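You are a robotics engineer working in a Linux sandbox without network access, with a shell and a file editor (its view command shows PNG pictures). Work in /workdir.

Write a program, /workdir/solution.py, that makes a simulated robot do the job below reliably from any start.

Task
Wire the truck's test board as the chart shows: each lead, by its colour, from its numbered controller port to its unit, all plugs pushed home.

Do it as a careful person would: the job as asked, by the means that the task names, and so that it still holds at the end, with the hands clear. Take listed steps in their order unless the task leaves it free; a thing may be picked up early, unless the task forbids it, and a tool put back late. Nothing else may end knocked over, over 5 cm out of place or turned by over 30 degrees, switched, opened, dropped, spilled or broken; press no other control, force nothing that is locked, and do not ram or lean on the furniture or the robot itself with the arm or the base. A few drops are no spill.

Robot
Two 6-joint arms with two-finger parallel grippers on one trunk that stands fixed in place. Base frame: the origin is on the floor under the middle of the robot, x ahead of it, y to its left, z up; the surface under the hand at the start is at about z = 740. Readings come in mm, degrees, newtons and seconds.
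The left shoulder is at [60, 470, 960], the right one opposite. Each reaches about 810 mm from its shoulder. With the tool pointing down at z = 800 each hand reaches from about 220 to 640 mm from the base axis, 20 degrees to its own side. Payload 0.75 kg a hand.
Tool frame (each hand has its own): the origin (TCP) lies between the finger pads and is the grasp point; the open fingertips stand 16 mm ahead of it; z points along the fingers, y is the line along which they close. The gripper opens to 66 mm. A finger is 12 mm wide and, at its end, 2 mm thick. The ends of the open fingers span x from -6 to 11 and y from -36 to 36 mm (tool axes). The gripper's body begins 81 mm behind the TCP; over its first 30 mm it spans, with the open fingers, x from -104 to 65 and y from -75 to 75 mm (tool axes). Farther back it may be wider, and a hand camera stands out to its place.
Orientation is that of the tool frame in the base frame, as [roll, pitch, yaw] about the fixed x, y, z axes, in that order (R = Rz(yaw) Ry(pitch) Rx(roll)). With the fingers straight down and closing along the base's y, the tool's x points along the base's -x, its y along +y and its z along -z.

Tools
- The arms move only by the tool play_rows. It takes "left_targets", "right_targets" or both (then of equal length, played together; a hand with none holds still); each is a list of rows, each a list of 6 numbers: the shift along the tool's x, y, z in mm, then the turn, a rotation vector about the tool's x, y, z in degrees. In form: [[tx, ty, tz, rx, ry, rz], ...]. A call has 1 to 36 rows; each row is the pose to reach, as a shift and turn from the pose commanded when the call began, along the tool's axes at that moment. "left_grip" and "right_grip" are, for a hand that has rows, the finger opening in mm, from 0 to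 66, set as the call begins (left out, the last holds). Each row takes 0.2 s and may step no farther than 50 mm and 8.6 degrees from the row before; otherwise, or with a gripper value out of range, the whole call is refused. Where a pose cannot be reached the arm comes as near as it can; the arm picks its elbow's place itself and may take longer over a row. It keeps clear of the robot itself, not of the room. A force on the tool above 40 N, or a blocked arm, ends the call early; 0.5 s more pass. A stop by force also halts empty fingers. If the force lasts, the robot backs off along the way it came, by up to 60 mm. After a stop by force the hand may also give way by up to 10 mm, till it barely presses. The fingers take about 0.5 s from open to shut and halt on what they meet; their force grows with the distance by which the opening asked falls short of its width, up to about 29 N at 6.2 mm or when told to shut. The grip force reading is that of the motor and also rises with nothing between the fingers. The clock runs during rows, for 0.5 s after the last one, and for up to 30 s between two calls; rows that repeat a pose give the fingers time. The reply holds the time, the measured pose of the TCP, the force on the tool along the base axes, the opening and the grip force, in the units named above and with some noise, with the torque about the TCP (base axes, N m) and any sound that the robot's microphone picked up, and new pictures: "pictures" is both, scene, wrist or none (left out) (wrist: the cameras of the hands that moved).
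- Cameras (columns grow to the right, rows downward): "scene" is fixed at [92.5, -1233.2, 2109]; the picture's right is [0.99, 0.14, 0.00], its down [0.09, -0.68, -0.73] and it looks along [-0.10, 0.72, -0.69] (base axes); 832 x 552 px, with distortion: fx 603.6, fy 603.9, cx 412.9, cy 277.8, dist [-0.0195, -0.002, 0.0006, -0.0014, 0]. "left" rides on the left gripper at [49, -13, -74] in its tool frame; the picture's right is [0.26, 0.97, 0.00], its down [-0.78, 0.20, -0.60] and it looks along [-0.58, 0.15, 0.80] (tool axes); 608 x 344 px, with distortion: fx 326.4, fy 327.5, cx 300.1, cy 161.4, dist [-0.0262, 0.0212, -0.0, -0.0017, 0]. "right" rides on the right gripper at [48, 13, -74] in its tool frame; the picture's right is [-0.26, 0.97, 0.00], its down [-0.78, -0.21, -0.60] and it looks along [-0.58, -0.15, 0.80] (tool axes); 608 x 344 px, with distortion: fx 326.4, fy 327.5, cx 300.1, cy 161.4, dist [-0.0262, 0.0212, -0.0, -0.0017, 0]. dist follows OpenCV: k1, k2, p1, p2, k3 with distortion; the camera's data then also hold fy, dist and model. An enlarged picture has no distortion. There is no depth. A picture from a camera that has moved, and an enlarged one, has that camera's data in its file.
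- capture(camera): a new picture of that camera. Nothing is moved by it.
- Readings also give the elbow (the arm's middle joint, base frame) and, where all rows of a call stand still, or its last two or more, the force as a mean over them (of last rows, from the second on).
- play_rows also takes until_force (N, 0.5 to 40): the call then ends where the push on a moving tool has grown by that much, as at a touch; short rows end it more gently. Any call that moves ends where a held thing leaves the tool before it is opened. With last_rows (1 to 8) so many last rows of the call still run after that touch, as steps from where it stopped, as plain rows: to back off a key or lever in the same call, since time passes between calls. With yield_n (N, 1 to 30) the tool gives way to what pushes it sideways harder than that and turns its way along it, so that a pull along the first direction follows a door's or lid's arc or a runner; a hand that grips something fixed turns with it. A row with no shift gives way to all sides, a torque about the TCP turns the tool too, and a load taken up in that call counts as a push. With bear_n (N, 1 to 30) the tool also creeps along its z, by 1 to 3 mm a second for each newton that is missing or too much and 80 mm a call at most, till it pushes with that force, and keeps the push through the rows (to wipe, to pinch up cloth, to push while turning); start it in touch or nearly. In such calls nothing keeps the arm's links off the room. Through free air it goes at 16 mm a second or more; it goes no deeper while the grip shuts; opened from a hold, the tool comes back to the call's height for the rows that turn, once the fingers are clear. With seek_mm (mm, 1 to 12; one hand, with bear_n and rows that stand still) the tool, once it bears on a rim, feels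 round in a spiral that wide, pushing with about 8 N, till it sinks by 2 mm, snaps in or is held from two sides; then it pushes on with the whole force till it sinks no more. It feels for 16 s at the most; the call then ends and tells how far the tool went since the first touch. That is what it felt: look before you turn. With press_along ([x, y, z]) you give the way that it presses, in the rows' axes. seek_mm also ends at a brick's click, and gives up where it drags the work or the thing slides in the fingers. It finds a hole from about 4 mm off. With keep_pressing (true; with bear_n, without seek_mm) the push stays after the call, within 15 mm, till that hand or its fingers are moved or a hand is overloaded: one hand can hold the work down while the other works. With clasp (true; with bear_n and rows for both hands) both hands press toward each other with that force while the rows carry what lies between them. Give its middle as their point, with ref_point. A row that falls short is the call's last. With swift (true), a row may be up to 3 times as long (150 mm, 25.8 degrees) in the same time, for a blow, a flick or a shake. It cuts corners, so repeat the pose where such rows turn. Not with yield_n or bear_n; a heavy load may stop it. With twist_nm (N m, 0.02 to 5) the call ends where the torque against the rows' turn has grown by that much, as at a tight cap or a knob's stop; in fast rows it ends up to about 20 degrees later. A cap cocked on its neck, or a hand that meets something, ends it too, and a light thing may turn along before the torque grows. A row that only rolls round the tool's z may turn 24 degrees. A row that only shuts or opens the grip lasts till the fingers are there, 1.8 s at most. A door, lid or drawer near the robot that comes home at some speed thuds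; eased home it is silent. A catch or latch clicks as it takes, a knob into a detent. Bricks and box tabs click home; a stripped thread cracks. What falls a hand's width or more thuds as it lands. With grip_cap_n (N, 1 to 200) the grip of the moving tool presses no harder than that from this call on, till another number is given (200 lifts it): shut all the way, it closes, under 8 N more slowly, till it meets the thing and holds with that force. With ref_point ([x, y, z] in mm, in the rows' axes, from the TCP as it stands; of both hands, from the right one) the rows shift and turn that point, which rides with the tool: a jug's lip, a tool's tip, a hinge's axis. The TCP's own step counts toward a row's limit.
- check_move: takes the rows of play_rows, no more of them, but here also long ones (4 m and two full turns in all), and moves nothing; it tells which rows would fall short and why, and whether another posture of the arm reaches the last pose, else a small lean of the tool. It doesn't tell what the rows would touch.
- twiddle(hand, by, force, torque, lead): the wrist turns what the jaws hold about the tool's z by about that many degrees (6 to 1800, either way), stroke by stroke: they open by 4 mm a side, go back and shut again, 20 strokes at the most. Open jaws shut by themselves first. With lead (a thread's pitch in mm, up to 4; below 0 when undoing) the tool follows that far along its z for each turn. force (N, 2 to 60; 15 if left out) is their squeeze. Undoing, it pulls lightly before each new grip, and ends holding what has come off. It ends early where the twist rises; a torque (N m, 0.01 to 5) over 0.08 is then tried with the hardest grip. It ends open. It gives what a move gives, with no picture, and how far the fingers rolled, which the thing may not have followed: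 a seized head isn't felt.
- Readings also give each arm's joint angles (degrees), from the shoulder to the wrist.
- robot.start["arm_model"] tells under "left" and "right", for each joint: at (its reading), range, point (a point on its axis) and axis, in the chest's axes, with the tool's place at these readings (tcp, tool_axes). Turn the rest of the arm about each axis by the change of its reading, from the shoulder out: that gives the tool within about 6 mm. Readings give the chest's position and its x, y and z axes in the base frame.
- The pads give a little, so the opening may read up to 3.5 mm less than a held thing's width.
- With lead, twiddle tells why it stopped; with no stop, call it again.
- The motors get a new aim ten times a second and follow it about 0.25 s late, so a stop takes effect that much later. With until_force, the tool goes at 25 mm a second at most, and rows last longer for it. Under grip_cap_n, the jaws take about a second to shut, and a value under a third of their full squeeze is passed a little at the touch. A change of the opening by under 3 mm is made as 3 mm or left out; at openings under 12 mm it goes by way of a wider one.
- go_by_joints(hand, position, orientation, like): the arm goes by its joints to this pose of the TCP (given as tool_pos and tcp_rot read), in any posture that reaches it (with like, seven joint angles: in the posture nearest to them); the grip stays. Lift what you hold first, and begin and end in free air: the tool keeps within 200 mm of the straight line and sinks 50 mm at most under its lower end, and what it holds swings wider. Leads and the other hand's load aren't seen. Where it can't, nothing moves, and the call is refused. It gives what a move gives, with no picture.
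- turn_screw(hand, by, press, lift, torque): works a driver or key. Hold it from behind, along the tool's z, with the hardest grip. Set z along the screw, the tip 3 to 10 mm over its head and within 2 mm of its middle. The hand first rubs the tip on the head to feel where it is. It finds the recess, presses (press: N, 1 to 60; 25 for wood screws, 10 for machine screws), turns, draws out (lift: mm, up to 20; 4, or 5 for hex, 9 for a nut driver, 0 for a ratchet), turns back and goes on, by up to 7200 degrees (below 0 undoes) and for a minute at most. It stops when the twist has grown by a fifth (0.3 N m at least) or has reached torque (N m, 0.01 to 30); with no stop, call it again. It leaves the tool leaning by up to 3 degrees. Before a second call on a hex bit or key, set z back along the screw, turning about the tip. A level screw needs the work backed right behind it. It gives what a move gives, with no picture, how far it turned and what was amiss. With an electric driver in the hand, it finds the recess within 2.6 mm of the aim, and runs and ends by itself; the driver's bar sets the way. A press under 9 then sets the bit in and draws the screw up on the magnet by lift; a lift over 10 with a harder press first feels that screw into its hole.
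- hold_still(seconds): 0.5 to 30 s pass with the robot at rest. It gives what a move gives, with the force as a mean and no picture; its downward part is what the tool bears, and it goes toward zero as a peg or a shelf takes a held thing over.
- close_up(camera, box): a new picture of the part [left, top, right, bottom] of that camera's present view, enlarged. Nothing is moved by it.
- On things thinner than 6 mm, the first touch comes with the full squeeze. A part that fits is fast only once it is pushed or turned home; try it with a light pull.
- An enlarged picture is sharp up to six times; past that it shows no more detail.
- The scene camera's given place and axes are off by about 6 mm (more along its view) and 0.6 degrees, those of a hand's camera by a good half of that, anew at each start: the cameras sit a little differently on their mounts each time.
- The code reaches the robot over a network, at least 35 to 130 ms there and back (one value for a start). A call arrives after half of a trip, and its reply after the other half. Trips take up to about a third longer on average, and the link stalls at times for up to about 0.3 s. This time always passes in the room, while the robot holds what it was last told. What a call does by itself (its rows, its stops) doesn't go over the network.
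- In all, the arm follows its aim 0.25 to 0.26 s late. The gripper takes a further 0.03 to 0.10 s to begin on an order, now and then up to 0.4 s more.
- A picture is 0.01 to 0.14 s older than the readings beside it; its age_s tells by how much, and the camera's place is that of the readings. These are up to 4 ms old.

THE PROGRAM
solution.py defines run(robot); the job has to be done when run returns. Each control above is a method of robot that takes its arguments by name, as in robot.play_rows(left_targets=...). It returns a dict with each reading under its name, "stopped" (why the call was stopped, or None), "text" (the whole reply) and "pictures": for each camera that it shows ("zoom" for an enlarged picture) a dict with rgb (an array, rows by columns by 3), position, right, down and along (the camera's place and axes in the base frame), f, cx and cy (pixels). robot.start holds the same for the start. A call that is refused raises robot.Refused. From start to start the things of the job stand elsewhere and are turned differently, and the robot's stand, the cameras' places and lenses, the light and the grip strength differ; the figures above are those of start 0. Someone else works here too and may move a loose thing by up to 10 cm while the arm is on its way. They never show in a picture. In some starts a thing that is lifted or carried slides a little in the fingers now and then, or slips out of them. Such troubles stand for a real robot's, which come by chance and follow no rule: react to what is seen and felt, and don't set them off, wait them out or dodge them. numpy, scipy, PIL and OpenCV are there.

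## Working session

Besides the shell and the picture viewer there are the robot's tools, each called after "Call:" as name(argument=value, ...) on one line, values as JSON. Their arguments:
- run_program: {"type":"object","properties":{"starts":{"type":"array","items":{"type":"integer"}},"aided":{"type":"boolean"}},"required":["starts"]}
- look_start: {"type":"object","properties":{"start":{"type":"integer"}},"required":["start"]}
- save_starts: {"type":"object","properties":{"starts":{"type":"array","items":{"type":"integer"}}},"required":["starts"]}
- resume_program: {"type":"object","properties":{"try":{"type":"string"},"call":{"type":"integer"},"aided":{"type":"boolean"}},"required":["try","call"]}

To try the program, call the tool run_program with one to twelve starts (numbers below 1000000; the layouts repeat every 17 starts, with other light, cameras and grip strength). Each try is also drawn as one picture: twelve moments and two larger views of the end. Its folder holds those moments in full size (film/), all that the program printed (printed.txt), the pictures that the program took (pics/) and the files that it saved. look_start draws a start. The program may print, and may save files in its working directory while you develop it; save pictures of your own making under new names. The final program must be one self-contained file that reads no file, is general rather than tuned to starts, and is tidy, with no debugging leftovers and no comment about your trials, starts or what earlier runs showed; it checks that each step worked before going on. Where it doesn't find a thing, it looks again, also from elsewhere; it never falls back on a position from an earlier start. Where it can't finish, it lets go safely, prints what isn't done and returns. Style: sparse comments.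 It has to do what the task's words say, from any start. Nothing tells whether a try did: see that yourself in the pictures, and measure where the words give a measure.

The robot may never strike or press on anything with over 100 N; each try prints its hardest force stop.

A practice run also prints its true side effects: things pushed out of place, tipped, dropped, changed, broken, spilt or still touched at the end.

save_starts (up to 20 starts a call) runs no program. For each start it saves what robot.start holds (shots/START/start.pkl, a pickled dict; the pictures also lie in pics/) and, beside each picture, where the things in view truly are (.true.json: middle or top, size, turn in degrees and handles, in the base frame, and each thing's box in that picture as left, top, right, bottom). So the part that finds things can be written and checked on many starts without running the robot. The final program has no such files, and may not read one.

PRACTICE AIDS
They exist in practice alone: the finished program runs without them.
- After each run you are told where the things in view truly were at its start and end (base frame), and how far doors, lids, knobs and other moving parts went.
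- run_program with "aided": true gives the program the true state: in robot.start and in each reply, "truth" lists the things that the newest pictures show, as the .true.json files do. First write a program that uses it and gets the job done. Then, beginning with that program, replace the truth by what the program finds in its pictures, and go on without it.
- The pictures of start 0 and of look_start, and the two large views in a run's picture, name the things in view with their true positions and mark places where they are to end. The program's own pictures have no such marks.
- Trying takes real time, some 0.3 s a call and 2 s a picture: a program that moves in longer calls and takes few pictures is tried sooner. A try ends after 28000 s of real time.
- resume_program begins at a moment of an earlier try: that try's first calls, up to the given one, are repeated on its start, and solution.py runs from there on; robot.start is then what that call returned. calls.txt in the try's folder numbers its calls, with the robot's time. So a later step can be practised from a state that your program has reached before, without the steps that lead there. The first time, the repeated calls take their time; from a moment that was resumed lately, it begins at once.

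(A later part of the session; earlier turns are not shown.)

```bash
cd /workdir && cat p2.py p3.py
```

```text
# ---------------------------------------------------------------- pictures

Fit = namedtuple('Fit', 'x pose covariance support count')


class View:
    """An undistorted picture with the pose of its camera."""

    def __init__(self, picture):
        self.rgb, self.f = picture['rgb'], picture['f']
        self.centre = np.array([picture['cx'], picture['cy']])
        axes = np.column_stack([picture['right'], picture['down'], picture['along']])
        self.pose = frame(picture['position'], turn(turn_of(axes)))
        if np.any(picture.get('dist', 0)):
            ideal = np.array([[self.f, 0, picture['cx']], [0, self.f, picture['cy']], [0, 0, 1]])
            lens = ideal.copy()
            lens[1, 1] = picture['fy']
            self.rgb = cv2.undistort(self.rgb, lens, np.array(picture['dist']), None, ideal)
        soft = cv2.GaussianBlur(self.rgb.astype(np.float32), (0, 0), .8)
        self.tone = np.sqrt(soft + 4)
        hue, strength, light = cv2.split(cv2.cvtColor(soft / 255, cv2.COLOR_RGB2HSV))
        self.masks = {name: ((hue - low) % 360 < high - low) & (strength > least) & (light > .1)
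                      for name, (low, high, least) in HUES.items()}
        self.masks['dark'] = (light < .5) & ((strength < .4) | (light < .15))
        self.size = np.array(hue.shape[::-1])
        self.blockers = []

    @property
    def eye(self):
        return self.pose[:3, 3]

    def displace(self, motion):
        self.pose = motion @ self.pose
        self.blockers = [place(motion, points) for points in self.blockers]

    def depth(self, points):
        return (points - self.eye) @ self.pose[:3, 2]

    def pixel(self, points):
        local = (points - self.eye) @ self.pose[:3, :3]
        return local[..., :2] / np.maximum(local[..., 2:], 1) * self.f + self.centre

    def on_level(self, pixel, z):
        """Where the ray through a pixel meets a level plane, or None."""
        ray = self.pose[:3, :3] @ np.r_[(pixel - self.centre) / self.f, 1]
        return self.eye + ray * (z - self.eye[2]) / ray[2] if ray[2] < -.15 else None

    def inside(self, pixels, margin=0):
        return np.all((pixels >= margin) & (pixels <= self.size - 1 - margin), axis=-1)

    @staticmethod
    def sample(image, pixels):
        grid = pixels.reshape(-1, pixels.shape[-2], 2).astype(np.float32)
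        values = cv2.remap(image.astype(np.float32), grid, None, cv2.INTER_LINEAR,
                           borderMode=cv2.BORDER_REPLICATE)
        return values.reshape(pixels.shape[:-1] + image.shape[2:])

    def paint(self, shapes):
        """Numbers each pixel by the last of these convex shapes that covers it."""
        canvas = np.zeros(self.size[::-1], np.uint8)
        for number, points in enumerate(shapes, 1):
            if self.depth(points).min() > 5:
                hull = cv2.convexHull((self.pixel(points) * 8).round().astype(np.int32))
                cv2.fillConvexPoly(canvas, hull, number, shift=3)
        return canvas

    def outline(self, solids, pose, step):
        """Points on the solids' visible silhouettes, with their outward normals and colours."""
        solids = sorted(solids, key=lambda s: -norm(place(pose, s.points.mean(0)) - self.eye))
        shapes = [place(pose, s.points) for s in solids]
        canvas = self.paint(shapes + self.blockers)
        points, normals, colours = [], [], []
        for number, (solid, shape) in enumerate(zip(solids, shapes), 1):
            if self.depth(shape).min() <= 5:
                continue
            pixels = self.pixel(shape)
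            hull = cv2.convexHull(pixels.astype(np.float32), returnPoints=False).ravel()
            for a, b in zip(hull, np.roll(hull, -1)):
                edge = pixels[b] - pixels[a]
                count = int(norm(shape[b] - shape[a]) / step + .5)
                if count == 0 or norm(edge) < 2:
                    continue
                normal = np.array([edge[1], -edge[0]]) / norm(edge)
                part = (np.arange(count)[:, None] + .5) / count
                line = solid.points[a] + part * (solid.points[b] - solid.points[a])
                at = self.pixel(place(pose, line))
                line, at = line[self.inside(at, 5)], at[self.inside(at, 5)]
                within, beyond = ((at + d * normal).round().astype(int) for d in (-1.5, 2.5))
                seen = ((canvas[within[:, 1], within[:, 0]] == number)
                        & (canvas[beyond[:, 1], beyond[:, 0]] < number))
                points += list(line[seen])
                normals += [normal] * seen.sum()
                colours += [solid.colour] * seen.sum()
        return np.reshape(points, (-1, 3)), np.reshape(normals, (-1, 2)), colours

    def edge_strength(self, pixels, normals, colours):
        """How much each of the pixels (a row for each normal) looks like the rim of its colour."""
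        across = normals[:, None]
        step = self.sample(self.tone, pixels + across) - self.sample(self.tone, pixels - across)
        strength = np.minimum(norm(step, axis=-1), 6 + norm(step, axis=-1) / 10)
        for colour in set(colours):
            rows = np.array([c == colour for c in colours])
            mask, at, out = self.masks[colour], pixels[rows], 2.5 * across[rows]
            strength[rows] *= self.sample(mask, at - out) * (1 - .5 * self.sample(mask, at + out))
        return strength * self.inside(pixels, 3)

    def find_edges(self, pixels, normals, colours, reach):
        offsets = np.arange(-reach - .5, reach + .75, .5)
        lines = pixels[:, None] + offsets[:, None] * normals[:, None]
        strength = self.edge_strength(lines, normals, colours)
        best = (strength * (1 - .4 * (offsets / reach) ** 2))[:, 1:-1].argmax(1) + 1
        before, peak, after = (strength[np.arange(len(best)), best + k] for k in (-1, 0, 1))
        fine = np.clip((before - after) / np.minimum(before - 2 * peak + after, -1e-6), -2, 2)
        return pixels + (offsets[best] + fine / 4)[:, None] * normals, peak > .7

    def find_ring(self, pose, socket):
        """The pixel of a socket's light ring, looked for near its expected place."""
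        spot = place(pose, socket)
        steps = np.arange(-11, 11.1, .25)
        patch = np.stack(np.meshgrid(steps, steps, [0.], indexing='ij'), -1)[:, :, 0]
        pixels = self.pixel(place(pose, socket + patch))
        if not self.inside(pixels).all() or self.f * (self.eye - spot)[2] < .4 * self.depth(spot) ** 2:
            return None
        radius = norm(patch, axis=-1)[20:-20, 20:-20]
        ring = np.exp(-.5 * ((radius - RING_RADIUS) / .55) ** 2).astype(np.float32)
        score = cv2.matchTemplate(self.sample(self.rgb.min(2), pixels), ring, cv2.TM_CCOEFF_NORMED)
        score = cv2.resize(score, None, fx=5, fy=5, interpolation=cv2.INTER_CUBIC)
        shift = (np.array(np.unravel_index(score.argmax(), score.shape)) - 2) / 20 - 5
        return self.pixel(place(pose, socket + np.r_[shift, 0])) if score.max() > .55 else None

    def best_shift(self, solids, pose, step, reach):
        """The picture shift, up to reach pixels, that lays the solids' outline best on edges."""
        points, normals, colours = self.outline(solids, pose, step)
        if len(points) == 0:
            return np.zeros(2)
        steps = np.arange(-reach, reach + .1, 1.5)
        shifts = np.stack(np.meshgrid(steps, steps), -1).reshape(-1, 2)
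        pixels = self.pixel(place(pose, points))[:, None] + shifts
        score = np.minimum(self.edge_strength(pixels, normals, colours), 2.5).sum(0)
        return shifts[(score * (1 - .15 * (norm(shifts, axis=1) / reach) ** 2)).argmax()]

    def fit(self, solids, where, sigma, step, reaches, search=0, rings=()):
        """Finds the x that lays the solids, at the pose where(x), on the picture's edges."""
        x = np.zeros(len(sigma))
        shift = self.best_shift(solids, where(x), step, search) if search else 0
        for reach in reaches:
            pose = where(x)
            points, normals, colours = self.outline(solids, pose, step)
            if len(points) < 12:
                return Fit(x, pose, None, 0., 0)
            edges, found = self.find_edges(self.pixel(place(pose, points)) + shift,
                                           normals, colours, reach)
            marks = [(ring, self.find_ring(pose, ring)) for ring in rings if reach < 8]
            marks = [mark for mark in marks if mark[1] is not None]
            shift = 0

            def residuals(x):
                pose = where(x)
                off = ((self.pixel(place(pose, points)) - edges) * normals).sum(1)[found]
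                return np.concatenate([off] + [self.pixel(place(pose, ring)) - at
                                               for ring, at in marks for _ in range(6)])

            x, covariance = estimate(residuals, sigma, x, outlier=max(.8, reach / 3))
        tolerance = 1 + .3 * self.f / self.depth(place(pose, points)).mean()
        count = int((np.abs(residuals(x)[:found.sum()]) < tolerance).sum())
        return Fit(x, where(x), covariance, count / len(points), count)

    def about_camera(self, pose):
        return lambda x: self.pose @ nudge(x) @ inv(self.pose) @ pose

    def blobs(self, mask, least_area):
        _, _, stats, centres = cv2.connectedComponentsWithStats(mask.astype(np.uint8))
        order = np.argsort(-stats[1:, 4]) + 1
        return [(centres[i], stats[i]) for i in order if stats[i, 4] >= least_area]


def opened(mask, size):
    kernel = cv2.getStructuringElement(cv2.MORPH_ELLIPSE, (int(size) | 1,) * 2)
    return cv2.morphologyEx(mask.astype(np.uint8), cv2.MORPH_OPEN, kernel) > 0


# ---------------------------------------------------------------- the arms

UPPER_ARM, FOREARM, HAND, ELBOW_BEND = 305.85, 300., 199.7, 11.23
LIMITS = np.array([(-175, 175), (-104, 70), (2, 178), (-175, 175), (10, 126), (-175, 175)], float)
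TOOL_AXES = np.array([[0., 0., 1.], [0., 1., 0.], [-1., 0., 0.]])
STIFFNESS = np.array([2, 3.7, 5, 2, 2.5, .4])  # N m per degree


class Link:
    """The robot, with its latest readings."""

    def __init__(self, robot):
        self.robot, self.readings = robot, robot.start

    def call(self, tool, **arguments):
        try:
            reply = getattr(self.robot, tool)(**arguments)
        except self.robot.Refused as refusal:
            return {'stopped': 'refused', 'text': str(refusal)}
        if 'left_tool_pos' in reply:
            self.readings = reply
        return reply


class Arm:
    """One arm. Joint angles q are true ones: the motors' readings plus calibrated offsets."""

    def __init__(self, link, name):
        self.link, self.name, self.side = link, name, 1 if name == 'left' else -1
        self.shoulder = np.array([60., 470. * self.side, 960.])
        axes = np.column_stack([(.2562 * self.side, .9666, 0), (-.7758, .2057 * self.side, -.5965),
                                (-.5766, .1528 * self.side, .8026)])
        self.given_mount = frame((48.65, -13 * self.side, -73.3 + .6 * self.side), turn(turn_of(axes)))
        self.mount, self.offsets = self.given_mount, np.zeros(6)
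        self.lag = np.array([[.15, 0, .7, .22, .15, .18], [-.16, -.35, -.03, -.12, -.25, -.18]])
        self.command = self.q

    def chain(self, q):
        """Elbow, wrist and tool pose."""
        base = turn((0, 0, -self.side * q[0]))
        elbow = self.shoulder + base @ turn((0, q[1] + ELBOW_BEND, 0))[:, 2] * UPPER_ARM
        forearm = base @ turn((0, q[1] + q[2] - 90, 0))
        wrist = elbow + forearm[:, 0] * FOREARM
        axes = (forearm @ turn((-self.side * q[3], 0, 0)) @ turn((0, q[4], 0))
                @ turn((-self.side * q[5], 0, 0)) @ TOOL_AXES)
        return elbow, wrist, frame(wrist + axes[:, 2] * HAND, axes)

    def forward(self, q):
        return self.chain(q)[2]

    def inverse(self, pose):
        wrist = pose[:3, 3] - pose[:3, 2] * HAND - self.shoulder
        span = np.clip(norm(wrist), 50, UPPER_ARM + FOREARM - .1)

        def corner(a, b, opposite):
            return np.degrees(np.arccos((a * a + b * b - opposite ** 2) / (2 * a * b)))

        lift = heading((wrist[2], norm(wrist[:2]))) - corner(UPPER_ARM, span, FOREARM)
        bend = 180 - corner(UPPER_ARM, FOREARM, span)
        forearm = turn((0, 0, heading(wrist))) @ turn((0, lift + bend - 90, 0))
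        m = forearm.T @ pose[:3, :3] @ TOOL_AXES.T
        return np.array([-self.side * heading(wrist), lift - ELBOW_BEND, bend + ELBOW_BEND,
                         -self.side * heading((-m[2, 0], m[1, 0])),
                         heading((m[0, 0], norm(m[1:, 0]))),
                         -self.side * heading((m[0, 2], m[0, 1]))])

    def strain(self, q):
        """A cost that grows toward the joints' limits and toward a stretched arm."""
        read = q - self.offsets
        room = np.minimum(read - LIMITS[:, 0], LIMITS[:, 1] - read)
        room[2] = min(room[2], (q[2] - ELBOW_BEND - 18) / 2)
        return np.inf if room.min() < 2 else np.sum(np.maximum(0, 1 - room / 16) ** 2) * 3

    def spheres(self, q, gap):
        """Rows of x, y, z and radius that cover the arm; those of the fingers have no radius."""
        elbow, wrist, pose = self.chain(q)
        tips = np.vstack([finger(side, gap, (16, 9, 2, -6, -14, -22, -32, -43, -54, -68))
                          for side in (1, -1)])
        body = np.array([(55, -13 * self.side, -81, 16), (-90, 0, -112, 33), (-50, 0, -135, 22),
                         *((0, y, -95, 25) for y in range(-60, 61, 20)),
                         *((0, 0, z, 35) for z in (-130, -165, -200))], float)
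        links = np.vstack([np.linspace(wrist, elbow, 7)[1:], np.linspace(elbow, self.shoulder, 6)[1:]])
        return np.vstack([np.c_[place(pose, tips), np.zeros(len(tips))],
                          np.c_[place(pose, body[:, :3]), body[:, 3]],
                          np.c_[links, np.full(len(links), 38)]])

    def lags(self, q):
        """Where each joint comes to rest beyond its command, after moving down or up its range."""
        reach = norm((place(self.forward(q), (0, 0, -150)) - self.shoulder)[:2]) / 1000
        return self.lag + np.outer((5.7, 1.3), np.eye(6)[1]) * reach

    def at_ease(self):
        """The command under which the arm stays where it is without pressing."""
        return self.q - self.offsets - self.lags(self.q).mean(0)

    def reading(self, name):
        return self.link.readings[f'{self.name}_{name}']

    @property
    def q(self):
        roll, pitch, yaw = self.reading('tcp_rot')
        axes = turn((0, 0, yaw)) @ turn((0, pitch, 0)) @ turn((roll, 0, 0))
        fine = self.inverse(frame(self.reading('tool_pos'), axes))
        rough = np.delete(self.reading('joint angles'), 2)
        return (fine if np.abs(fine - rough).max() < .5 else rough) + self.offsets

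    @property
    def pose(self):
        return self.forward(self.q)

    @property
    def gap(self):
        return self.reading('finger_gap')

    @property
    def holding(self):
        """Whether the fingers stand as they do on a plug's body."""
        return 8.5 < self.gap < 13.5

    def view(self, target=None, zoom=1):
        """A picture from the hand's camera; with a zoom, of the part around a target."""
        if zoom > 1:
            whole = self.link.robot.start['pictures'][self.name]
            size = np.array(whole['rgb'].shape[1::-1])
            local = place(inv(self.pose @ self.mount), target)
            middle = local[:2] / local[2] * whole['f'] + (whole['cx'], whole['cy'])
            corner = np.clip(middle - size / zoom / 2, 0, size - size / zoom)
            box = np.r_[corner, corner + size / zoom].tolist()
            view = View(self.link.call('close_up', camera=self.name, box=box)['pictures']['zoom'])
        else:
            view = View(self.link.call('capture', camera=self.name)['pictures'][self.name])
        view.tool = self.pose
        given = self.forward(self.q - self.offsets) @ self.given_mount
        view.pose = view.tool @ self.mount @ inv(given) @ view.pose
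        view.blockers = [place(view.tool, finger(side, self.gap)) for side in (1, -1)]
        return view

    def aimed(self, target, azimuth, tilt, distance):
        """Joint angles at which the camera looks at a target."""
        axes = pointing(azimuth, tilt)
        return self.inverse(frame(target - axes @ place(self.mount, (0, 0, distance)), axes))

    def line(self, start, pose):
        """Joint angles along a straight line of the tool, or None where it can't be followed."""
        first = self.forward(start)
        step = difference(first, pose)
        count = 1 + int(max(norm(step[:3]) / 8, norm(step[3:]) / 3))
        path = np.array([start] + [self.inverse(first @ nudge(step * (i + 1) / count))
                                   for i in range(count)])
        jumps = np.abs(np.diff(path, axis=0)).max() > 30
        return None if jumps or self.strain(path[-1]) == np.inf else path

    def swing(self, start, end, rise=0):
        """A path on which the wrist joints turn evenly while the tool keeps near a straight line."""
        a, b = self.forward(start)[:3, 3], self.forward(end)[:3, 3]
        path = np.linspace(start, end, 17)
        for q, t in zip(path[1:-1], np.linspace(0, 1, 17)[1:-1]):
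            goal = a + (b - a) * t + UP * rise * min(1, 1.5 * np.sin(np.pi * t))
            q[:3] += estimate(lambda x: self.forward(q + np.r_[x, 0, 0, 0])[:3, 3] - goal,
                              [.5] * 3, rounds=2, outlier=1e4)[0]
        return path

    def play(self, commands, grip=None):
        """Plays commanded joint angles as rows. Gives the last reply."""
        for first in range(0, len(commands), 36):
            origin = self.forward(self.command)
            batch = commands[first:first + 36]
            rows = [difference(origin, self.forward(c)).tolist() for c in batch]
            grips = {} if grip is None else {f'{self.name}_grip': grip}
            reply = self.link.call('play_rows', **{f'{self.name}_targets': rows}, **grips)
            self.command = batch[-1]
            if reply['stopped']:
                self.command = self.at_ease()
                self.anchor()
                break
        return reply

    def follow(self, path, grip=None, pace=22, learn=True):
        """Follows a path of joint angles, leading each joint by its lag. True if it arrived."""
        poses = [self.forward(q) for q in path]
        steps = np.array([difference(a, b) for a, b in zip(poses, poses[1:])])
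        effort = np.r_[0, np.cumsum(np.max([norm(steps[:, :3], axis=1) / pace,
                                            norm(steps[:, 3:], axis=1) / 5,
                                            np.abs(np.diff(path, axis=0)).max(1) / 7], axis=0) + 1e-6)]
        marks = np.linspace(0, effort[-1], int(effort[-1]) + 2)
        marks = np.insert(marks, -1, marks[-1] - marks[1] / 4)
        path = np.column_stack([np.interp(marks, effort, joint) for joint in np.transpose(path)])
        lag, commands = path[0] - self.offsets - self.command, []
        moving = np.ptp(path, axis=0) > (.04, .04, .04, .2, .2, .4)
        for before, q in zip(path, path[1:]):
            wanted = np.where(q > before, *self.lags(q)[::-1])
            lag = np.where(moving & (np.abs(q - before) > .002), np.clip(wanted, lag - 1.4, lag + 1.4), lag)
            commands.append(q - self.offsets - lag)
        if self.play(commands + commands[-1:], grip)['stopped']:
            return False
        error = self.q - path[-1]
        for joint in np.flatnonzero(learn & (lag == wanted) & (np.abs(error) < 1)):
            self.lag[int(path[-1, joint] > path[-2, joint]), joint] += error[joint] * (.5 if joint < 3 else .2)
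        return np.abs(error).max() < 5

    def move(self, pose, grip=None, pace=22, learn=True):
        path = self.line(self.q, pose)
        return path is not None and self.follow(path, grip, pace, learn)

    def lift(self, height, pace=8):
        goal = shifted(self.pose, height * UP)
        for _ in range(2):
            if self.pose[2, 3] < goal[2, 3] - 3:
                self.move(goal, pace=pace)

    def grip(self, gap):
        return self.play([self.command] * 4, gap)

    def press(self, poses, force):
        """Goes through some poses with a downward push, led by each joint's give under that push."""
        q = self.q
        lever = np.array([self.forward(q + d)[2, 3] - self.pose[2, 3] for d in np.eye(6)]) / np.radians(1000)
        lag = np.where(lever < 0, *self.lags(q)[::-1])
        lag = np.where(np.abs(lever) > .03, lag, q - self.offsets - self.command)
        commands = [self.inverse(pose) - self.offsets - lag - lever * force / STIFFNESS for pose in poses]
        return self.play([*np.linspace(self.command, commands[0], 4)[1:-1], *commands, *commands[-1:] * 2])

    def relax(self):
        self.play(np.linspace(self.command, self.at_ease(), 4)[1:])

    def anchor(self):
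        """Commands the present place outright, so that later rows start from a known pose."""
        command = self.at_ease()
        pose = self.forward(command)
        angles = [heading((pose[2, 2], pose[2, 1])), -np.degrees(np.arcsin(pose[2, 0])),
                  heading(pose[:2, 0])]
        reply = self.link.call('go_by_joints', hand=self.name, position=pose[:3, 3].tolist(),
                               orientation=[float(a) for a in angles],
                               like=np.insert(command, 2, 0).tolist())
        if reply['stopped'] != 'refused':
            self.command = command
```

```bash
cd /workdir && cat p4.py p5.py
```

```text
# ---------------------------------------------------------------- finding things in a picture

Plug = namedtuple('Plug', 'colour pose score')


def fit_fingers(view, arm):
    """The shift and turn of the camera on its mount, from the outline of the fingertips."""
    tips = [Solid(finger(side, arm.gap, FINGER[:2, 0]), 'dark') for side in (1, -1)]
    blockers, view.blockers = view.blockers, []
    fits = [view.fit(tips, lambda x: view.pose @ inv(arm.given_mount @ nudge(x + (0, 0, z, 0, 0, 0))),
                     (3, 3, 6, .4, .4, .4), 1.5, (12, 7, 4, 3), search=24) for z in (-7, 0, 7)]
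    view.blockers = blockers
    best = max(fits, key=lambda fit: fit.count)
    return best._replace(x=difference(arm.given_mount, inv(best.pose) @ view.pose))


def fit_board(view, guess, spread, free, search=21):
    return view.fit(BOARD, view.about_camera(guess), np.array([3, 3, 4, .6, .6, .6]) * spread, 3,
                    (12, 7, 5, 3, 3), search=search, rings=[SOCKETS[socket] for socket in free])


def board_guesses(view, level):
    """Poses of the board that would explain two or more coloured patches as its units."""
    patches = []
    for colour in UNITS:
        patches.append([None])
        for centre, stats in view.blobs(opened(view.masks[colour], view.f / 50), 150)[:5]:
            spot = view.on_level(centre, level + 26)
            if spot is not None and 700 < stats[4] * (view.depth(spot) / view.f) ** 2 < 6000:
                patches[-1].append((centre, spot))
    guesses = []
    for choice in itertools.product(*patches):
        pairs = [((-36, y, 26), *patch) for y, patch in zip(UNITS.values(), choice) if patch]
        if len(pairs) < 2:
            continue
        model, pixels, spots = map(np.array, zip(*pairs))
        yaw = wrap(heading(spots[0] - spots[-1]) - 90)
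        if abs(yaw) > 45 or abs(norm(spots[0] - spots[-1]) / norm(model[0] - model[-1]) - 1) > .3:
            continue
        rough = flat(*(spots.mean(0) - turn((0, 0, yaw)) @ model.mean(0)), yaw)

        def where(x):
            return view.about_camera(rough @ flat(x[0], x[1], 0, x[2]))(x[3:])

        def misses(x):
            return (view.pixel(place(where(x), model)) - pixels).ravel() / 3

        x, _ = estimate(misses, (200, 200, 30, 8, 8, 8, 3, 3, 3), outlier=100)
        guesses.append((np.sum(misses(x) ** 2) + np.sum((x[6:] / 3) ** 2) - 10 * len(pairs), where(x)))
    return [pose for _, pose in sorted(guesses, key=lambda guess: guess[0])[:4]]


def find_board(view, level, guess=None, free=SOCKETS):
    def good(fit):
        return fit.support > .5 and fit.count > 50

    if guess is not None:
        fit = fit_board(view, guess, 2, free)
        if good(fit):
            return fit
    fits = [fit_board(view, pose, 4, free) for pose in board_guesses(view, level)]
    return max(filter(good, fits), key=lambda fit: fit.count, default=None)


def plug_score(view, colour, pose):
    """How well a plug and the start of its cable at this pose match the colour in a picture."""
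    middle = view.pixel(pose[:3, 3])
    scale = view.f / view.depth(pose[:3, 3])
    low = np.maximum(middle - 45 * scale, 0).astype(int)
    mask = view.masks[colour][low[1]:int(middle[1] + 45 * scale), low[0]:int(middle[0] + 45 * scale)]

    def share(*shapes, without=0):
        canvas = np.zeros(mask.shape, np.uint8)
        for points in shapes:
            corners = (view.pixel(place(pose, points)) - low) * 8
            cv2.fillConvexPoly(canvas, cv2.convexHull(corners.astype(np.int32)), 1, shift=3)
        canvas &= np.uint8(1) - without
        return canvas, (mask & (canvas > 0)).sum() / max(canvas.sum(), 1)

    body, filled = share(BODY, BOOT)
    _, spilt = share(block((-22, -12, -6), (24, 12, 6)), without=body)
    _, cable = share(block((-32, -7, -4), (-21, 7, 2)), without=body)
    return filled - 2 * spilt + min(cable, .15) - .15


def resting_spot(view, pixel, board):
    """Where a plug that shows at a pixel would lie, on the table or on the board; None if nowhere."""
    top, foot = (view.on_level(pixel, board[2, 3] + height) for height in (44, 6))
    if foot is None:
        return None
    ray = place(inv(board), np.linspace(top, foot, 39))
    spot = ray[np.r_[box_distance(ray[:-1], SUPPORTS) < 5.5, True].argmax()]
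    return place(board, spot) if spot[0] < 130 else None


def fit_plug(view, colour, rough, spread, step, reaches, search=0):
    """A plug's pose; the spread tells how far off it may be along the base's axes and about its own."""
    def where(x):
        return shifted(rough @ frame(rotation=turn(x[3:])), x[:3])

    return view.fit(plug_shape(colour), where, spread, step, reaches, search)


def find_plugs(view, colour, board, hidden):
    """The loose plugs of a colour, leaving out the pixels of some shapes."""
    mask = view.masks[colour] & (view.paint(hidden + view.blockers) == 0)
    width = cv2.distanceTransform(mask.astype(np.uint8), cv2.DIST_L2, 5)
    rows, columns = np.nonzero((width == cv2.dilate(width, np.ones((11, 11)))) & (width > 2.5))
    plugs, taken = [], []
    for row, column in sorted(zip(rows, columns), key=lambda at: -width[at])[:60]:
        spot = resting_spot(view, np.array([column, row]), board)
        if spot is None or any(norm(spot - other) < 12 for other in taken):
            continue
        scale = view.f / view.depth(spot)
        if not 4.2 < width[row, column] / scale < 11.5:
            continue
        taken.append(spot)
        perched = spot[2] > board[2, 3] + 7
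        rough = max((flat(*spot, yaw) @ nudge((0, 0, 0, 0, pitch, 0)) @ frame((along, 0, 0))
                     for yaw in range(0, 360, 15) for along in (-3, 2, 7)
                     for pitch in ((0, 25, 50, -25) if perched else (0,))),
                    key=lambda pose: plug_score(view, colour, pose))
        spread = (6, 6, 5, 15, 12, 12) if perched else (5, 5, 1, .1, .1, 12)
        pose = fit_plug(view, colour, rough, spread, 1.5, (max(3, 4 * scale), max(3, 2 * scale), 2)).pose
        score = plug_score(view, colour, pose)
        if score > .5 and view.inside(view.pixel(place(pose, BODY)), 2).all():
            plugs.append(Plug(colour, pose, score - .15 * perched))
    return plugs


def cable_mask(view, colour, hidden, depth):
    """Pixels of a lead's colour, without the patches that are too wide for a lead at some depth."""
    mask = view.masks[colour] & (view.paint(hidden + view.blockers) == 0)
    return mask & ~opened(view.masks[colour], 18 * view.f / depth)


def cable_points(view, colour, level, hidden):
    """Places on a level surface that show a lead's colour."""
    mask = cable_mask(view, colour, hidden, view.eye[2] - level)
    pixels = np.argwhere(mask[::2, ::2])[:, ::-1] * 2
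    spots = [view.on_level(pixel, level + 2) for pixel in pixels]
    return np.reshape([spot for spot in spots if spot is not None], (-1, 3))


def find_crossings(view, hidden):
    """Pairs of colours (upper, lower) where one lead cuts the picture of another in two."""
    free = view.paint(hidden + view.blockers) == 0
    pieces = {}
    for colour in LEAD_COLOURS:
        _, labels, stats, _ = cv2.connectedComponentsWithStats(opened(view.masks[colour] & free, 3).astype(np.uint8))
        pieces[colour] = labels * (stats[:, 4] > 150)[labels]
    crossings = []
    for upper, lower in itertools.permutations(LEAD_COLOURS, 2):
        for label in np.unique(pieces[upper])[1:]:
            near = cv2.dilate((pieces[upper] == label).astype(np.uint8), np.ones((11, 11))) > 0
            if np.count_nonzero(np.unique(pieces[lower][near])) > 1:
                crossings.append((upper, lower))
    return crossings


def read_chart(view, board):
    """{lead colour: (port, unit colour)} from the chart's rows, or None where it isn't plain."""
    across, up = np.meshgrid(np.arange(350., -350, -1), np.arange(380., -80, -1))
    pixels = view.pixel(place(board, np.dstack([170 + .4 * up, across, up])))
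    seen = view.inside(pixels) & (view.sample(view.paint(view.blockers), pixels) == 0)
    masks = {colour: (view.sample(view.masks[colour], pixels) > .5) & seen for colour in HUES}
    solid = {colour: opened(~opened(~masks[colour], 27), 19) for colour in UNITS}
    choices = [[(colour, centre, stats) for centre, stats in view.blobs(solid[colour], 700)[:3]]
               for colour in UNITS]
    for tiles in itertools.product(*choices):
        tiles = sorted(tiles, key=lambda tile: tile[1][1])
        steps = np.diff([centre for _, centre, _ in tiles], axis=0)
        if np.abs(steps - steps.mean(0)).max() > 18 or not 25 < steps[:, 1].mean() < 80:
            continue
        wiring = {}
        for port, (unit, (_, row), stats) in enumerate(tiles, 1):
            half = steps[:, 1].mean() * .42
            band = np.s_[int(row - half):int(row + half), max(0, stats[0] - 45):max(0, stats[0] - 5)]
            lengths = {colour: masks[colour][band].any(0).sum() for colour in LEAD_COLOURS}
            lead = max(lengths, key=lengths.get)
            if lengths[lead] > 25 and sum(lengths.values()) < 1.4 * lengths[lead]:
                wiring[lead] = (port, unit)
        if len(wiring) == len(LEAD_COLOURS):
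            return wiring
    return None


# ---------------------------------------------------------------- the bench: what stands where

Sighting = namedtuple('Sighting', 'arm read camera whiten')


def whitening(covariance, floor):
    return np.linalg.cholesky(inv(covariance + np.diag(np.square(floor)))).T


def coincide(plug, other):
    return plug.colour == other.colour and norm((plug.pose - other.pose)[:3, 3]) < 15


class Bench:
    """Keeps the places of the board and the plugs, and moves the hands about to look at them."""

    def __init__(self, robot):
        self.link = Link(robot)
        self.arms = [Arm(self.link, 'left'), Arm(self.link, 'right')]
        self.board, self.level = None, 740.
        self.seated = {}  # socket: Plug, its pose in the board frame
        self.loose, self.missed, self.cables, self.crossings = [], [], {}, []

    def other(self, arm):
        return self.arms[arm is self.arms[0]]

    def boxes(self):
        """What stands on and behind the board, in its frame."""
        plugs = [bounds(place(plug.pose, np.vstack([BODY, BOOT]))) for plug in self.seated.values()]
        return SUPPORTS + plugs + [BACK_ROW, CHART_ROOM]

    def arm_room(self, arm, spheres):
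        """Distance of an arm's spheres from the other arm and from the trunk."""
        other = self.other(arm)
        theirs = other.spheres(other.q, other.gap)
        apart = norm(spheres[:, None, :3] - theirs[:, :3], axis=2) - spheres[:, 3:] - theirs[:, 3]
        return min(apart.min(), (norm(spheres[:, :2], axis=1) - spheres[:, 3]).min() - 110)

    def board_room(self, spheres):
        local = place(inv(self.board), spheres[:, :3])
        return (box_distance(local, self.boxes()) - spheres[:, 3]).min()

    def air_room(self, arm, q):
        """How far an arm keeps out of the space that the leads, the chart and the other arm need."""
        spheres = arm.spheres(q, arm.gap)
        room = min((spheres[:, 2] - spheres[:, 3]).min() - self.level - 130,
                   self.arm_room(arm, spheres) - 35)
        if self.board is not None:
            arches = ((-120, -260, 0), (60, 260, 170 if self.seated else 90))
            local = place(inv(self.board), spheres[:, :3])
            room = min(room, (box_distance(local, [arches, CHART_ROOM]) - spheres[:, 3]).min())
        return room

    def travel(self, arm, q, grip=None):
        """Takes an empty hand through free air. True if it arrived."""
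        least = min(0, self.air_room(arm, arm.q), self.air_room(arm, q)) - 5
        for rise in (None, 0, 60, 120):
            path = np.linspace(arm.q, q, 17) if rise is None else arm.swing(arm.q, q, rise)
            if all(self.air_room(arm, step) > least and arm.strain(step) < np.inf for step in path[1:]):
                return arm.follow(path, grip, pace=28)
        return False

    def park(self, arm):
        q = arm.inverse(frame((320, 450 * arm.side, self.level + 290), pointing(0, 10)))
        if np.abs(q - arm.q).max() > 5:
            if not self.travel(arm, q, 66):
                arm.move(shifted(arm.pose, (-30, 60 * arm.side, 40)))
                self.travel(arm, q, 66)
            arm.anchor()

    def face(self, arm, target, azimuth, tilt, distance, cost=lambda q: 0):
        """Turns the camera to a target, from as near the wished direction as the arm can."""
        options = []
        for a, t, d in itertools.product((0, -1, 1, -2, 2), (0, -1, 1, 2, 3), (0, -1, 1, 2, 3)):
            q = arm.aimed(target, azimuth + 15 * a, tilt + 10 * t, distance + 50 * d)
            if arm.strain(q) < np.inf:
                options.append(((abs(a) + abs(t) + abs(d)) / 2 + arm.strain(q) + cost(q), q))
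        options.sort(key=lambda option: option[0])
        clear = (q for _, q in options if self.air_room(arm, q) > 0)
        return any(self.travel(arm, q, 66) for q in itertools.islice(clear, 8))

    def on_board(self, *point):
        return place(self.board, point)

    def free_sockets(self):
        return [socket for socket in SOCKETS if socket not in self.seated]

    def calibrate(self):
        """Finds the board, and from its pictures the joints' offsets and the cameras' mounts."""
        self.board, sightings, fingers = None, [], {}

        def sight(arm):
            view = arm.view()
            fit = fit_fingers(view, arm)
            if fit.count > (fingers[arm].count if arm in fingers else 50):
                fingers[arm] = fit
            known = any(sighting.arm is arm for sighting in sightings)
            fit = find_board(view, self.level, self.board if known else None, self.free_sockets())
            if fit:
                sightings.append(Sighting(arm, arm.q - arm.offsets, inv(fit.pose) @ view.pose,
                                          whitening(4 * fit.covariance, [.6] * 3 + [.12] * 3)))
                self.adjust(sightings, fingers)
            return fit

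        for arm in self.arms:
            self.park(self.other(arm))
            s = arm.side
            for x, y in ((520, 0), (520, 200 * s), (380, 0), (520, -200 * s), (640, 100 * s)):
                if self.face(arm, (x, y, self.level), -60 * s, 10, 470) and sight(arm):
                    break
            if self.board is None:
                continue
            for y, azimuth, tilt, distance in ((40, -70, 10, 330), (110, -90, -25, 330), (60, -10, 30, 280),
                                               (150, 0, 0, 280), (110, 90, -25, 330)):
                if self.face(arm, self.on_board(-30, y * s, 30), azimuth * s, tilt, distance):
                    sight(arm)
        if any(sum(sighting.arm is arm for sighting in sightings) < 3 for arm in self.arms):
            return False
        return len(fingers) == 2 and self.adjust(sightings, fingers) < 3

    def adjust(self, sightings, fingers):
        """Fits both arms and the board to all sightings. Gives the worst sighting's misfit."""
        first = sightings[0]
        seen = first.arm.forward(first.read) @ first.arm.given_mount @ inv(first.camera)
        rough = flat(seen[0, 3], seen[1, 3], 740, heading(seen[:, 0]))

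        def residuals(x):
            board, own = rough @ flat(*x[24:]), dict(zip(self.arms, x[:24].reshape(2, 12)))
            misses = [whiten @ difference(board @ camera, arm.forward(read + own[arm][:6])
                                          @ arm.given_mount @ nudge(own[arm][6:]))
                      for arm, read, camera, whiten in sightings]
            return np.concatenate(misses + [whitening(4 * fit.covariance, [.1] * 3 + [.02] * 3)
                                            @ (own[arm][6:] - fit.x) for arm, fit in fingers.items()])

        sigma = [1.5, 1.5, 1.5, 3, 3, 4, 3, 3, 6, .4, .4, .4] * 2 + [100, 100, 2, 20]
        x, _ = estimate(residuals, sigma, rounds=3, outlier=1e4)
        x, _ = estimate(residuals, sigma, x, rounds=3, outlier=3)
        for arm, own in zip(self.arms, x[:24].reshape(2, 12)):
            arm.offsets, arm.mount = own[:6], arm.given_mount @ nudge(own[6:])
        self.board = rough @ flat(*x[24:])
        self.level = self.board[2, 3]
        return np.sqrt(np.mean(residuals(x).reshape(-1, 6) ** 2, axis=1)).max()

    def read_chart(self):
        """The wiring on which two pictures of the chart agree."""
        readings = []
        for y, distance in ((0, 480), (-90, 420), (90, 420), (0, 560), (-180, 480), (180, 480)):
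            for arm in reversed(self.arms):
                self.park(self.other(arm))
                if self.face(arm, self.on_board(230, y, 150), -15 * arm.side, 35, distance):
                    wiring = read_chart(arm.view(), self.board)
                    if wiring and wiring in readings:
                        return wiring
                    readings.append(wiring)
        return None

    def track_board(self, view):
        """Finds the board in a picture and takes over its place if it has moved."""
        fit = find_board(view, self.level, self.board, self.free_sockets())
        if fit and fit.count > 90:
            near = place(inv(self.board), view.on_level(view.centre, self.level + 30))
            near = np.clip(near, (-50, -220, 30), (0, 220, 30))
            if norm((place(fit.pose, near) - place(self.board, near))[:2]) > 6:
                self.board = shifted(levelled(fit.pose), (self.level - fit.pose[2, 3]) * UP)
        return fit

    def hidden(self):
        return [place(self.board, block(*box)) for box in self.boxes()]

    def perched(self, plug):
        return plug.pose[2, 3] > self.level + 12

    def plugs_in(self, view, colour):
        """The loose plugs of a colour in a picture, leaving out the board's parts of that colour."""
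        alike = [bounds(solid.points, 3) for solid in BOARD if solid.colour == colour]
        alike += [bounds(place(plug.pose, BODY), 4) for plug in self.seated.values() if plug.colour == colour]
        alike += [BACK_ROW] * (colour in ('red', 'orange'))
        return find_plugs(view, colour, self.board, [place(self.board, block(*box)) for box in alike])

    def survey(self, wanted, side=1):
        """Looks for loose plugs, first from one side, until the wanted number of each colour is found."""
        found, self.crossings = [], []
        self.cables = {colour: np.zeros((0, 3)) for colour in LEAD_COLOURS}
        piled = sum(count > 0 for count in wanted.values()) > 1
        back = self.board[0, 3]
        middle = (back + 180) / 2
        looks = [[(middle, 40, -90, -15, 380), (middle, 230, 90, -25, 400)],
                 [(middle + 130, 280, 90, -25, 380), (middle - 60, 140, -90, -25, 300)],
                 [(back - 90, 40, 0, -10, 300), (back - 90, 190, 0, -10, 300), (back, 120, -45, -15, 330)],
                 [(middle + 60, 120, 0, -10, 300), (middle, 450, 90, -20, 380)]]
        for group, arm in itertools.product(looks, self.arms[::side]):
            self.park(self.other(arm))
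            for look in group:
                x, y, azimuth, tilt, distance = look
                if not self.face(arm, (x, y * arm.side, self.level), azimuth * arm.side, tilt, distance):
                    continue
                views = [arm.view()]
                self.track_board(views[0])
                if piled and look == looks[0][0]:
                    views += [arm.view((x, along * arm.side, self.level), 2.5) for along in (150, 50, -50)]
                    self.crossings += [c for view in views[1:] for c in find_crossings(view, self.hidden())]
                for view, colour in itertools.product(views, [c for c in LEAD_COLOURS if self.lacks(c)]):
                    found += self.plugs_in(view, colour)
                    self.cables[colour] = np.vstack(
                        [self.cables[colour], cable_points(view, colour, self.level, self.hidden())])
                self.loose = self.likeliest(found)
                if all(sum(plug.colour == colour for plug in self.loose) >= count
                       for colour, count in wanted.items()) and (not piled or arm.side != side):
                    return

    def lacks(self, colour):
        """How many of a lead's plugs are still loose."""
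        return 2 - sum(plug.colour == colour for plug in self.seated.values())

    def likeliest(self, found):
        """Of the plugs seen, the best ones that the leads can account for."""
        loose = []
        for plug in sorted(found, key=lambda plug: -plug.score):
            ends = [self.board @ other.pose for other in self.seated.values() if other.colour == plug.colour]
            ends += [other.pose for other in loose if other.colour == plug.colour]
            if (len(ends) < 2 and all(20 < norm((end - plug.pose)[:3, 3]) < LEAD_LENGTH for end in ends)
                    and sum(coincide(plug, other) for other in self.missed) < 3):
                loose.append(plug._replace(pose=levelled(plug.pose)))
        return loose
```

```bash
cd /workdir && sed -n 1,290p p6.py
```

```text
# ---------------------------------------------------------------- choosing the next move

Move = namedtuple('Move', 'cost arm plug style socket spot')
SLANTS = {28: 0, 22: .6, 34: .6, 17: 2.5}  # slant of the fingers to the plug: its cost
OPEN = 26
SLACK_REACH = 270  # how far from its socket the free plug of a lead comes to lie


class Planner(Bench):

    def __init__(self, robot):
        super().__init__(robot)
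        self.wiring, self.tried = {}, []

    def open_sockets(self, colour):
        return [socket for socket in self.wiring[colour] if socket not in self.seated]

    def clutter(self, plug):
        """0 where a plug lies clear, 1 where another lead crosses it, 2 where one runs along it."""
        grade = 0
        for colour, points in self.cables.items():
            x, y, _ = place(inv(plug.pose), points).T
            near = (np.abs(x) < 12) & (np.abs(y) < OPEN / 2 + 4)
            if colour != plug.colour and near.sum() > 1:
                grade = max(grade, 1 + (np.ptp(x[near]) > 14))
        return grade

    def grasp_pose(self, arm, plug, hold):
        """The tool pose for a grasp, raised a little where the board is in the way; None if it won't do."""
        for rise in (0, 2, 4, 6) if self.perched(plug) else (0,):
            tool = shifted(plug.pose @ inv(hold), rise * UP)
            q = arm.inverse(tool)
            if arm.strain(q) < np.inf and self.board_room(arm.spheres(q, OPEN)) > 1.5:
                return tool
        return None

    def grasp_cost(self, arm, plug, hold):
        tool = self.grasp_pose(arm, plug, hold)
        if tool is None:
            return np.inf
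        q = arm.inverse(tool)
        spheres = arm.spheres(q, OPEN)
        cost = arm.strain(q) + arm.strain(arm.inverse(shifted(tool, 100 * UP)))
        cost += tool[2, 3] - (plug.pose @ inv(hold))[2, 3]
        for other in self.loose:
            if other.colour != plug.colour:
                local = place(inv(other.pose), spheres[:, :3])
                apart = box_distance(local, [((-19, -6, -6), (21, 6, 6))]) - spheres[:, 3]
                cost += 6 * (apart.min() < 2)
        return cost + 2 * max(0, 1 - self.board_room(spheres) / 20) + (0, 2, 8)[self.clutter(plug)]

    def insertion(self, arm, socket, hold):
        """The cost and azimuth of the best way for an arm to push a plug into a socket."""
        options = [(np.inf, 0)]
        for azimuth in range(-48, 49, 12):
            home = self.board @ upright(socket, azimuth)
            q = arm.inverse(home @ inv(hold))
            cost = arm.strain(q) + arm.strain(arm.inverse(self.lead_in(home) @ inv(hold)))
            if cost < np.inf:
                spheres = arm.spheres(q, 20)
                room = self.board_room(spheres[spheres[:, 2] > home[2, 3] - 2])
                if room > 3 and self.board_room(spheres) > 0:
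                    options.append((cost + abs(azimuth + 10 * arm.side) / 40, azimuth))
        return min(options)

    @staticmethod
    def lead_in(home):
        return home @ frame((-38, 0, 65))

    def trailing(self, plug, socket):
        """Where a lead's free plug will lie once its other plug is in a socket."""
        anchor = self.on_board(*SOCKETS[socket])
        away = (plug.pose[:3, 3] - anchor)[:2]
        spot = anchor[:2] + away * min(norm(away) + 40, SLACK_REACH) / norm(away)
        swing = -np.sign(away[1]) * np.clip((norm(away) - 340) / 4, -25, 0)
        return plug._replace(pose=flat(*spot, self.level + 6, heading(away) + swing))

    def repeats(self, arm, plug, style):
        """A cost for grasps that were tried at this place before."""
        return sum(2 + 2 * (move.arm is arm) + 2 * (move.style == style)
                   for move in self.tried if coincide(move.plug, plug))

    def direct_moves(self, plug, insertions, sockets):
        for arm, (slant, cost), socket in itertools.product(self.arms, SLANTS.items(), sockets):
            if (arm, slant, socket) not in insertions:
                insertions[arm, slant, socket] = self.insertion(arm, socket, held(slant))[0]
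            cost += insertions[arm, slant, socket] + self.repeats(arm, plug, (slant,))
            if cost < np.inf:
                cost += self.grasp_cost(arm, plug, held(slant))
            if cost < np.inf:
                yield Move(cost, arm, plug, (slant,), socket, None)

    def resting_places(self, plug, insertions):
        """Places on the table within the lead's reach from which a plug can be plugged in, by cost."""
        sockets = self.open_sockets(plug.colour)
        anchors = [self.on_board(*SOCKETS[s]) for s in self.wiring[plug.colour] if s not in sockets]
        anchors += [mate.pose[:3, 3] for mate in self.loose if mate.colour == plug.colour and mate is not plug]
        anchor = anchors[0] if anchors else place(plug.pose, (-SLACK_REACH, 0, 0))
        places = []
        for azimuth in range(0, 360, 10):
            spot = flat(*anchor[:2], self.level + 6, azimuth) @ frame((SLACK_REACH, 0, 0))
            x, y, _ = place(inv(self.board), spot[:3, 3])
            if spot[0, 3] > 255 and x < -115 and -330 < spot[1, 3] < 240:
                onward = self.direct_moves(plug._replace(pose=spot), insertions, sockets)
                cost = min((move.cost for move in onward), default=np.inf)
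                places.append((cost + norm((spot - plug.pose)[:3, 3]) / 150, spot))
        return sorted((item for item in places if item[0] < np.inf), key=lambda item: item[0])

    def detours(self, plug, insertions):
        """Moves that lay a plug down where it can be taken better."""
        places = [(cost, spot) for cost, spot in self.resting_places(plug, insertions)
                  if norm((spot - plug.pose)[:3, 3]) > 30]
        styles = itertools.product((28, 14, 0, -14, -28), (0, -25, 25), (0, 180))
        for style, arm in itertools.product(styles, self.arms):
            taking = self.grasp_cost(arm, plug, held(*style)) + self.repeats(arm, plug, style)
            taking += abs(style[0] - 14) / 20 + abs(style[1]) / 8 + style[2] / 30
            for cost, spot in places * bool(taking < np.inf):
                cost += 8 + taking + self.grasp_cost(arm, plug._replace(pose=spot), held(*style))
                if cost < np.inf:
                    yield Move(cost - 20 * self.perched(plug), arm, plug, style, None, spot)

    def sequel(self, move, insertions):
        """The cost of what a lead's first move leaves to be done with its other plug."""
        rest = [socket for socket in self.open_sockets(move.plug.colour) if socket != move.socket]
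        for mate in self.loose:
            if mate.colour == move.plug.colour and mate is not move.plug and len(rest) == 1:
                mate = mate if self.perched(mate) else self.trailing(mate, move.socket)
                x, y, _ = place(inv(self.board), mate.pose[:3, 3])
                cramped = np.clip((x + 135) / 10, 0, 12) + max(0, abs(y) - 270) / 20
                return min([12] + [m.cost for m in self.direct_moves(mate, insertions, rest)]) + cramped
        return 15

    def turn_cost(self, colour):
        """A begun lead comes first, then leads that lie on top, and short spans before long ones."""
        if self.lacks(colour) == 1:
            return -40
        buried = sum(self.crossings.count((upper, colour)) > self.crossings.count((colour, upper))
                     for upper in self.wiring if self.lacks(upper))
        port, unit = self.wiring[colour]
        return 20 * buried + norm(SOCKETS[port] - SOCKETS[unit]) / 30

    def plan(self):
        """The possible moves, best first."""
        insertions, options = {}, []
        for plug in self.loose:
            sockets = [] if self.perched(plug) else self.open_sockets(plug.colour)
            moves = list(self.direct_moves(plug, insertions, sockets))
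            if min((move.cost for move in moves), default=np.inf) > 14:
                moves += self.detours(plug, insertions)
            sequels = {}
            for move in moves:
                if move.socket not in sequels:
                    sequels[move.socket] = self.sequel(move, insertions) + self.turn_cost(plug.colour)
                options.append(move._replace(cost=move.cost + sequels[move.socket]))
        return sorted(options, key=lambda move: move.cost)

    def next_move(self, side):
        """Looks at the leads, ever more widely, till there is something to do. None if there isn't."""
        wanted = {colour: self.lacks(colour) for colour in self.wiring}
        begun = {colour: 1 for colour in wanted if wanted[colour] == 1}
        for counts in (begun or wanted, wanted, dict.fromkeys(wanted, np.inf)):
            self.survey(counts, side)
            moves = self.plan()
            if moves:
                return moves[0]
            side = -side
        return None


# ---------------------------------------------------------------- taking and carrying a plug

class Handler(Planner):

    def close_look(self, arm, plug):
        """The plug's pose from the hand's camera above it, or None if it isn't there."""
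        view = arm.view(plug.pose[:3, 3], 1.6)
        found = [other for other in self.plugs_in(view, plug.colour) if norm((other.pose - plug.pose)[:3, 3]) < 30]
        if not found:
            self.missed.append(plug)
            return None
        self.cables = {colour: cable_points(view, colour, self.level, self.hidden()) for colour in LEAD_COLOURS}
        plug = max(found, key=lambda other: other.score)
        spread = (5, 5, 5, 15, 10, 8) if self.perched(plug) else (3, 3, 1.5, 1, 3, 5)
        return plug._replace(pose=levelled(fit_plug(view, plug.colour, plug.pose, spread, 1, (6, 4, 3)).pose))

    def in_hand(self, arm, colour, expected):
        """The pose of the held plug in the tool frame, or None if it isn't seen in the fingers."""
        if not arm.holding:
            return None
        view = arm.view(place(arm.pose, expected[:3, 3]), 1.8)
        view.blockers = [place(view.tool, finger(-arm.side, arm.gap))]
        fits = [view.fit(plug_shape(colour), lambda x: view.tool @ expected @ frame((along, 0, 0)) @ nudge(x),
                         (4, .7, 1.5, 1, 3, 1), 1, (12, 7, 4, 3), search=24) for along in (0, -7, 7)]
        best = max(fits, key=lambda fit: fit.count)
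        return inv(view.tool) @ best.pose if best.support > .5 else None

    @staticmethod
    def well_held(grip, hold):
        if grip is None:
            return False
        along, _, across, _, slant, _ = difference(hold, grip)
        return abs(along) < 7 and abs(across) < 6.5 and abs(slant) < 14

    def pinches(self, arm, colour, grip):
        """Lifts the held plug. True if another lead stays as near to the camera as the plug."""
        riding = True
        for height in (30, 35):
            arm.lift(height, pace=16)
            view = arm.view(place(arm.pose, grip[:3, 3]), 1.8)
            depth = view.depth(place(view.tool, grip[:3, 3]))
            hidden = self.hidden() + [place(view.tool @ grip, BODY)]
            riding &= np.array([opened(cable_mask(view, other, hidden, depth), 3.2 * view.f / depth)
                                for other in LEAD_COLOURS if other != colour])
        return riding.sum() * (depth / view.f) ** 2 > 35

    def rise(self, arm):
        """Lifts the hand into free air."""
        pose = arm.pose
        for inward in (0, .1, .25):
            shift = (arm.shoulder - pose[:3, 3]) * inward
            shift[2] = max(0, self.level + 190 - pose[2, 3])
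            if arm.move(shifted(pose, shift)):
                return

    def approach(self, arm, plug, hold):
        """Brings the open fingers over a plug. Gives the plug as seen from there, or None."""
        self.park(self.other(arm))
        tool = self.grasp_pose(arm, plug, hold)
        above = [arm.inverse(shifted(tool, UP * (self.level + height - tool[2, 3]))) for height in (185, 150, 115)]
        if not any(self.travel(arm, q, 66) for q in above if arm.strain(q) < np.inf):
            return None
        for height, gap in ((60, 44), (28, OPEN + 6)):
            tool = plug.pose @ inv(hold)
            ahead = tool[:3, 0] * (1, 1, 0) * max(0, .45 - tool[2, 0])
            if not arm.move(shifted(tool, height * (UP + ahead)), gap):
                return None
            plug = self.close_look(arm, plug)
            if plug is None or self.grasp_pose(arm, plug, hold) is None:
                return None
        return plug

    def take(self, arm, plug, hold, exact):
        """Picks a plug up. Gives its pose in the tool frame, or None with the hand in free air."""
        plug = self.approach(arm, plug, hold)
        if plug:
            tool = self.grasp_pose(arm, plug, hold)
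            crowded = self.clutter(plug) > 0 or self.perched(plug)
            arm.move(shifted(tool, 12 * UP), OPEN, pace=8)
            for rise in (2, 4, 5.5) if self.clutter(plug) else (0,):
                arm.move(shifted(tool, rise * UP), pace=5, learn=False)
                arm.grip(0)
                grasped, grip = arm.pose, None
                if arm.gap > 3:
                    arm.lift(15)
                    grip = inv(grasped) @ plug.pose
                    if exact:
                        grip = self.in_hand(arm, plug.colour, hold @ frame((0, 0, tool[2, 3] - grasped[2, 3])))
                        grip = grip if self.well_held(grip, hold) else None
                    if grip is not None and not (crowded and self.pinches(arm, plug.colour, grip)):
                        return grip
                    arm.move(grasped, pace=8, learn=False)
                arm.grip(OPEN)
                if grip is None:
                    break
                arm.lift(8)
        self.rise(arm)
        return None

    def carry(self, arm, pose):
        """Lifts a held plug and swings it to a tool pose. True if it arrived."""
        def room(path):
            return min(min(self.board_room(spheres), (spheres[:, 2] - spheres[:, 3]).min() - self.level - 8, 12)
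                       for spheres in (arm.spheres(q, 12) for q in path[1:]))

        arm.lift(self.level + 95 - arm.pose[2, 3], pace=22)
        path = max((arm.swing(arm.q, arm.inverse(pose), rise) for rise in (15, 45, 80, 120)), key=room)
        return room(path) > 5 and arm.follow(path, pace=18)

    def lay_down(self, arm, spots, hold):
        """Puts a held plug on the first of some places that the hand gets to, and clears the hand."""
        self.park(self.other(arm))
        for spot in spots:
            tool = self.grasp_pose(arm, Plug(None, spot, 1), hold)
            if arm.gap > 3 and tool is not None and self.carry(arm, shifted(tool, 60 * UP)):
                arm.move(shifted(tool, 3 * UP), pace=12, learn=False)
                break
        arm.grip(OPEN)
        self.rise(arm)
```

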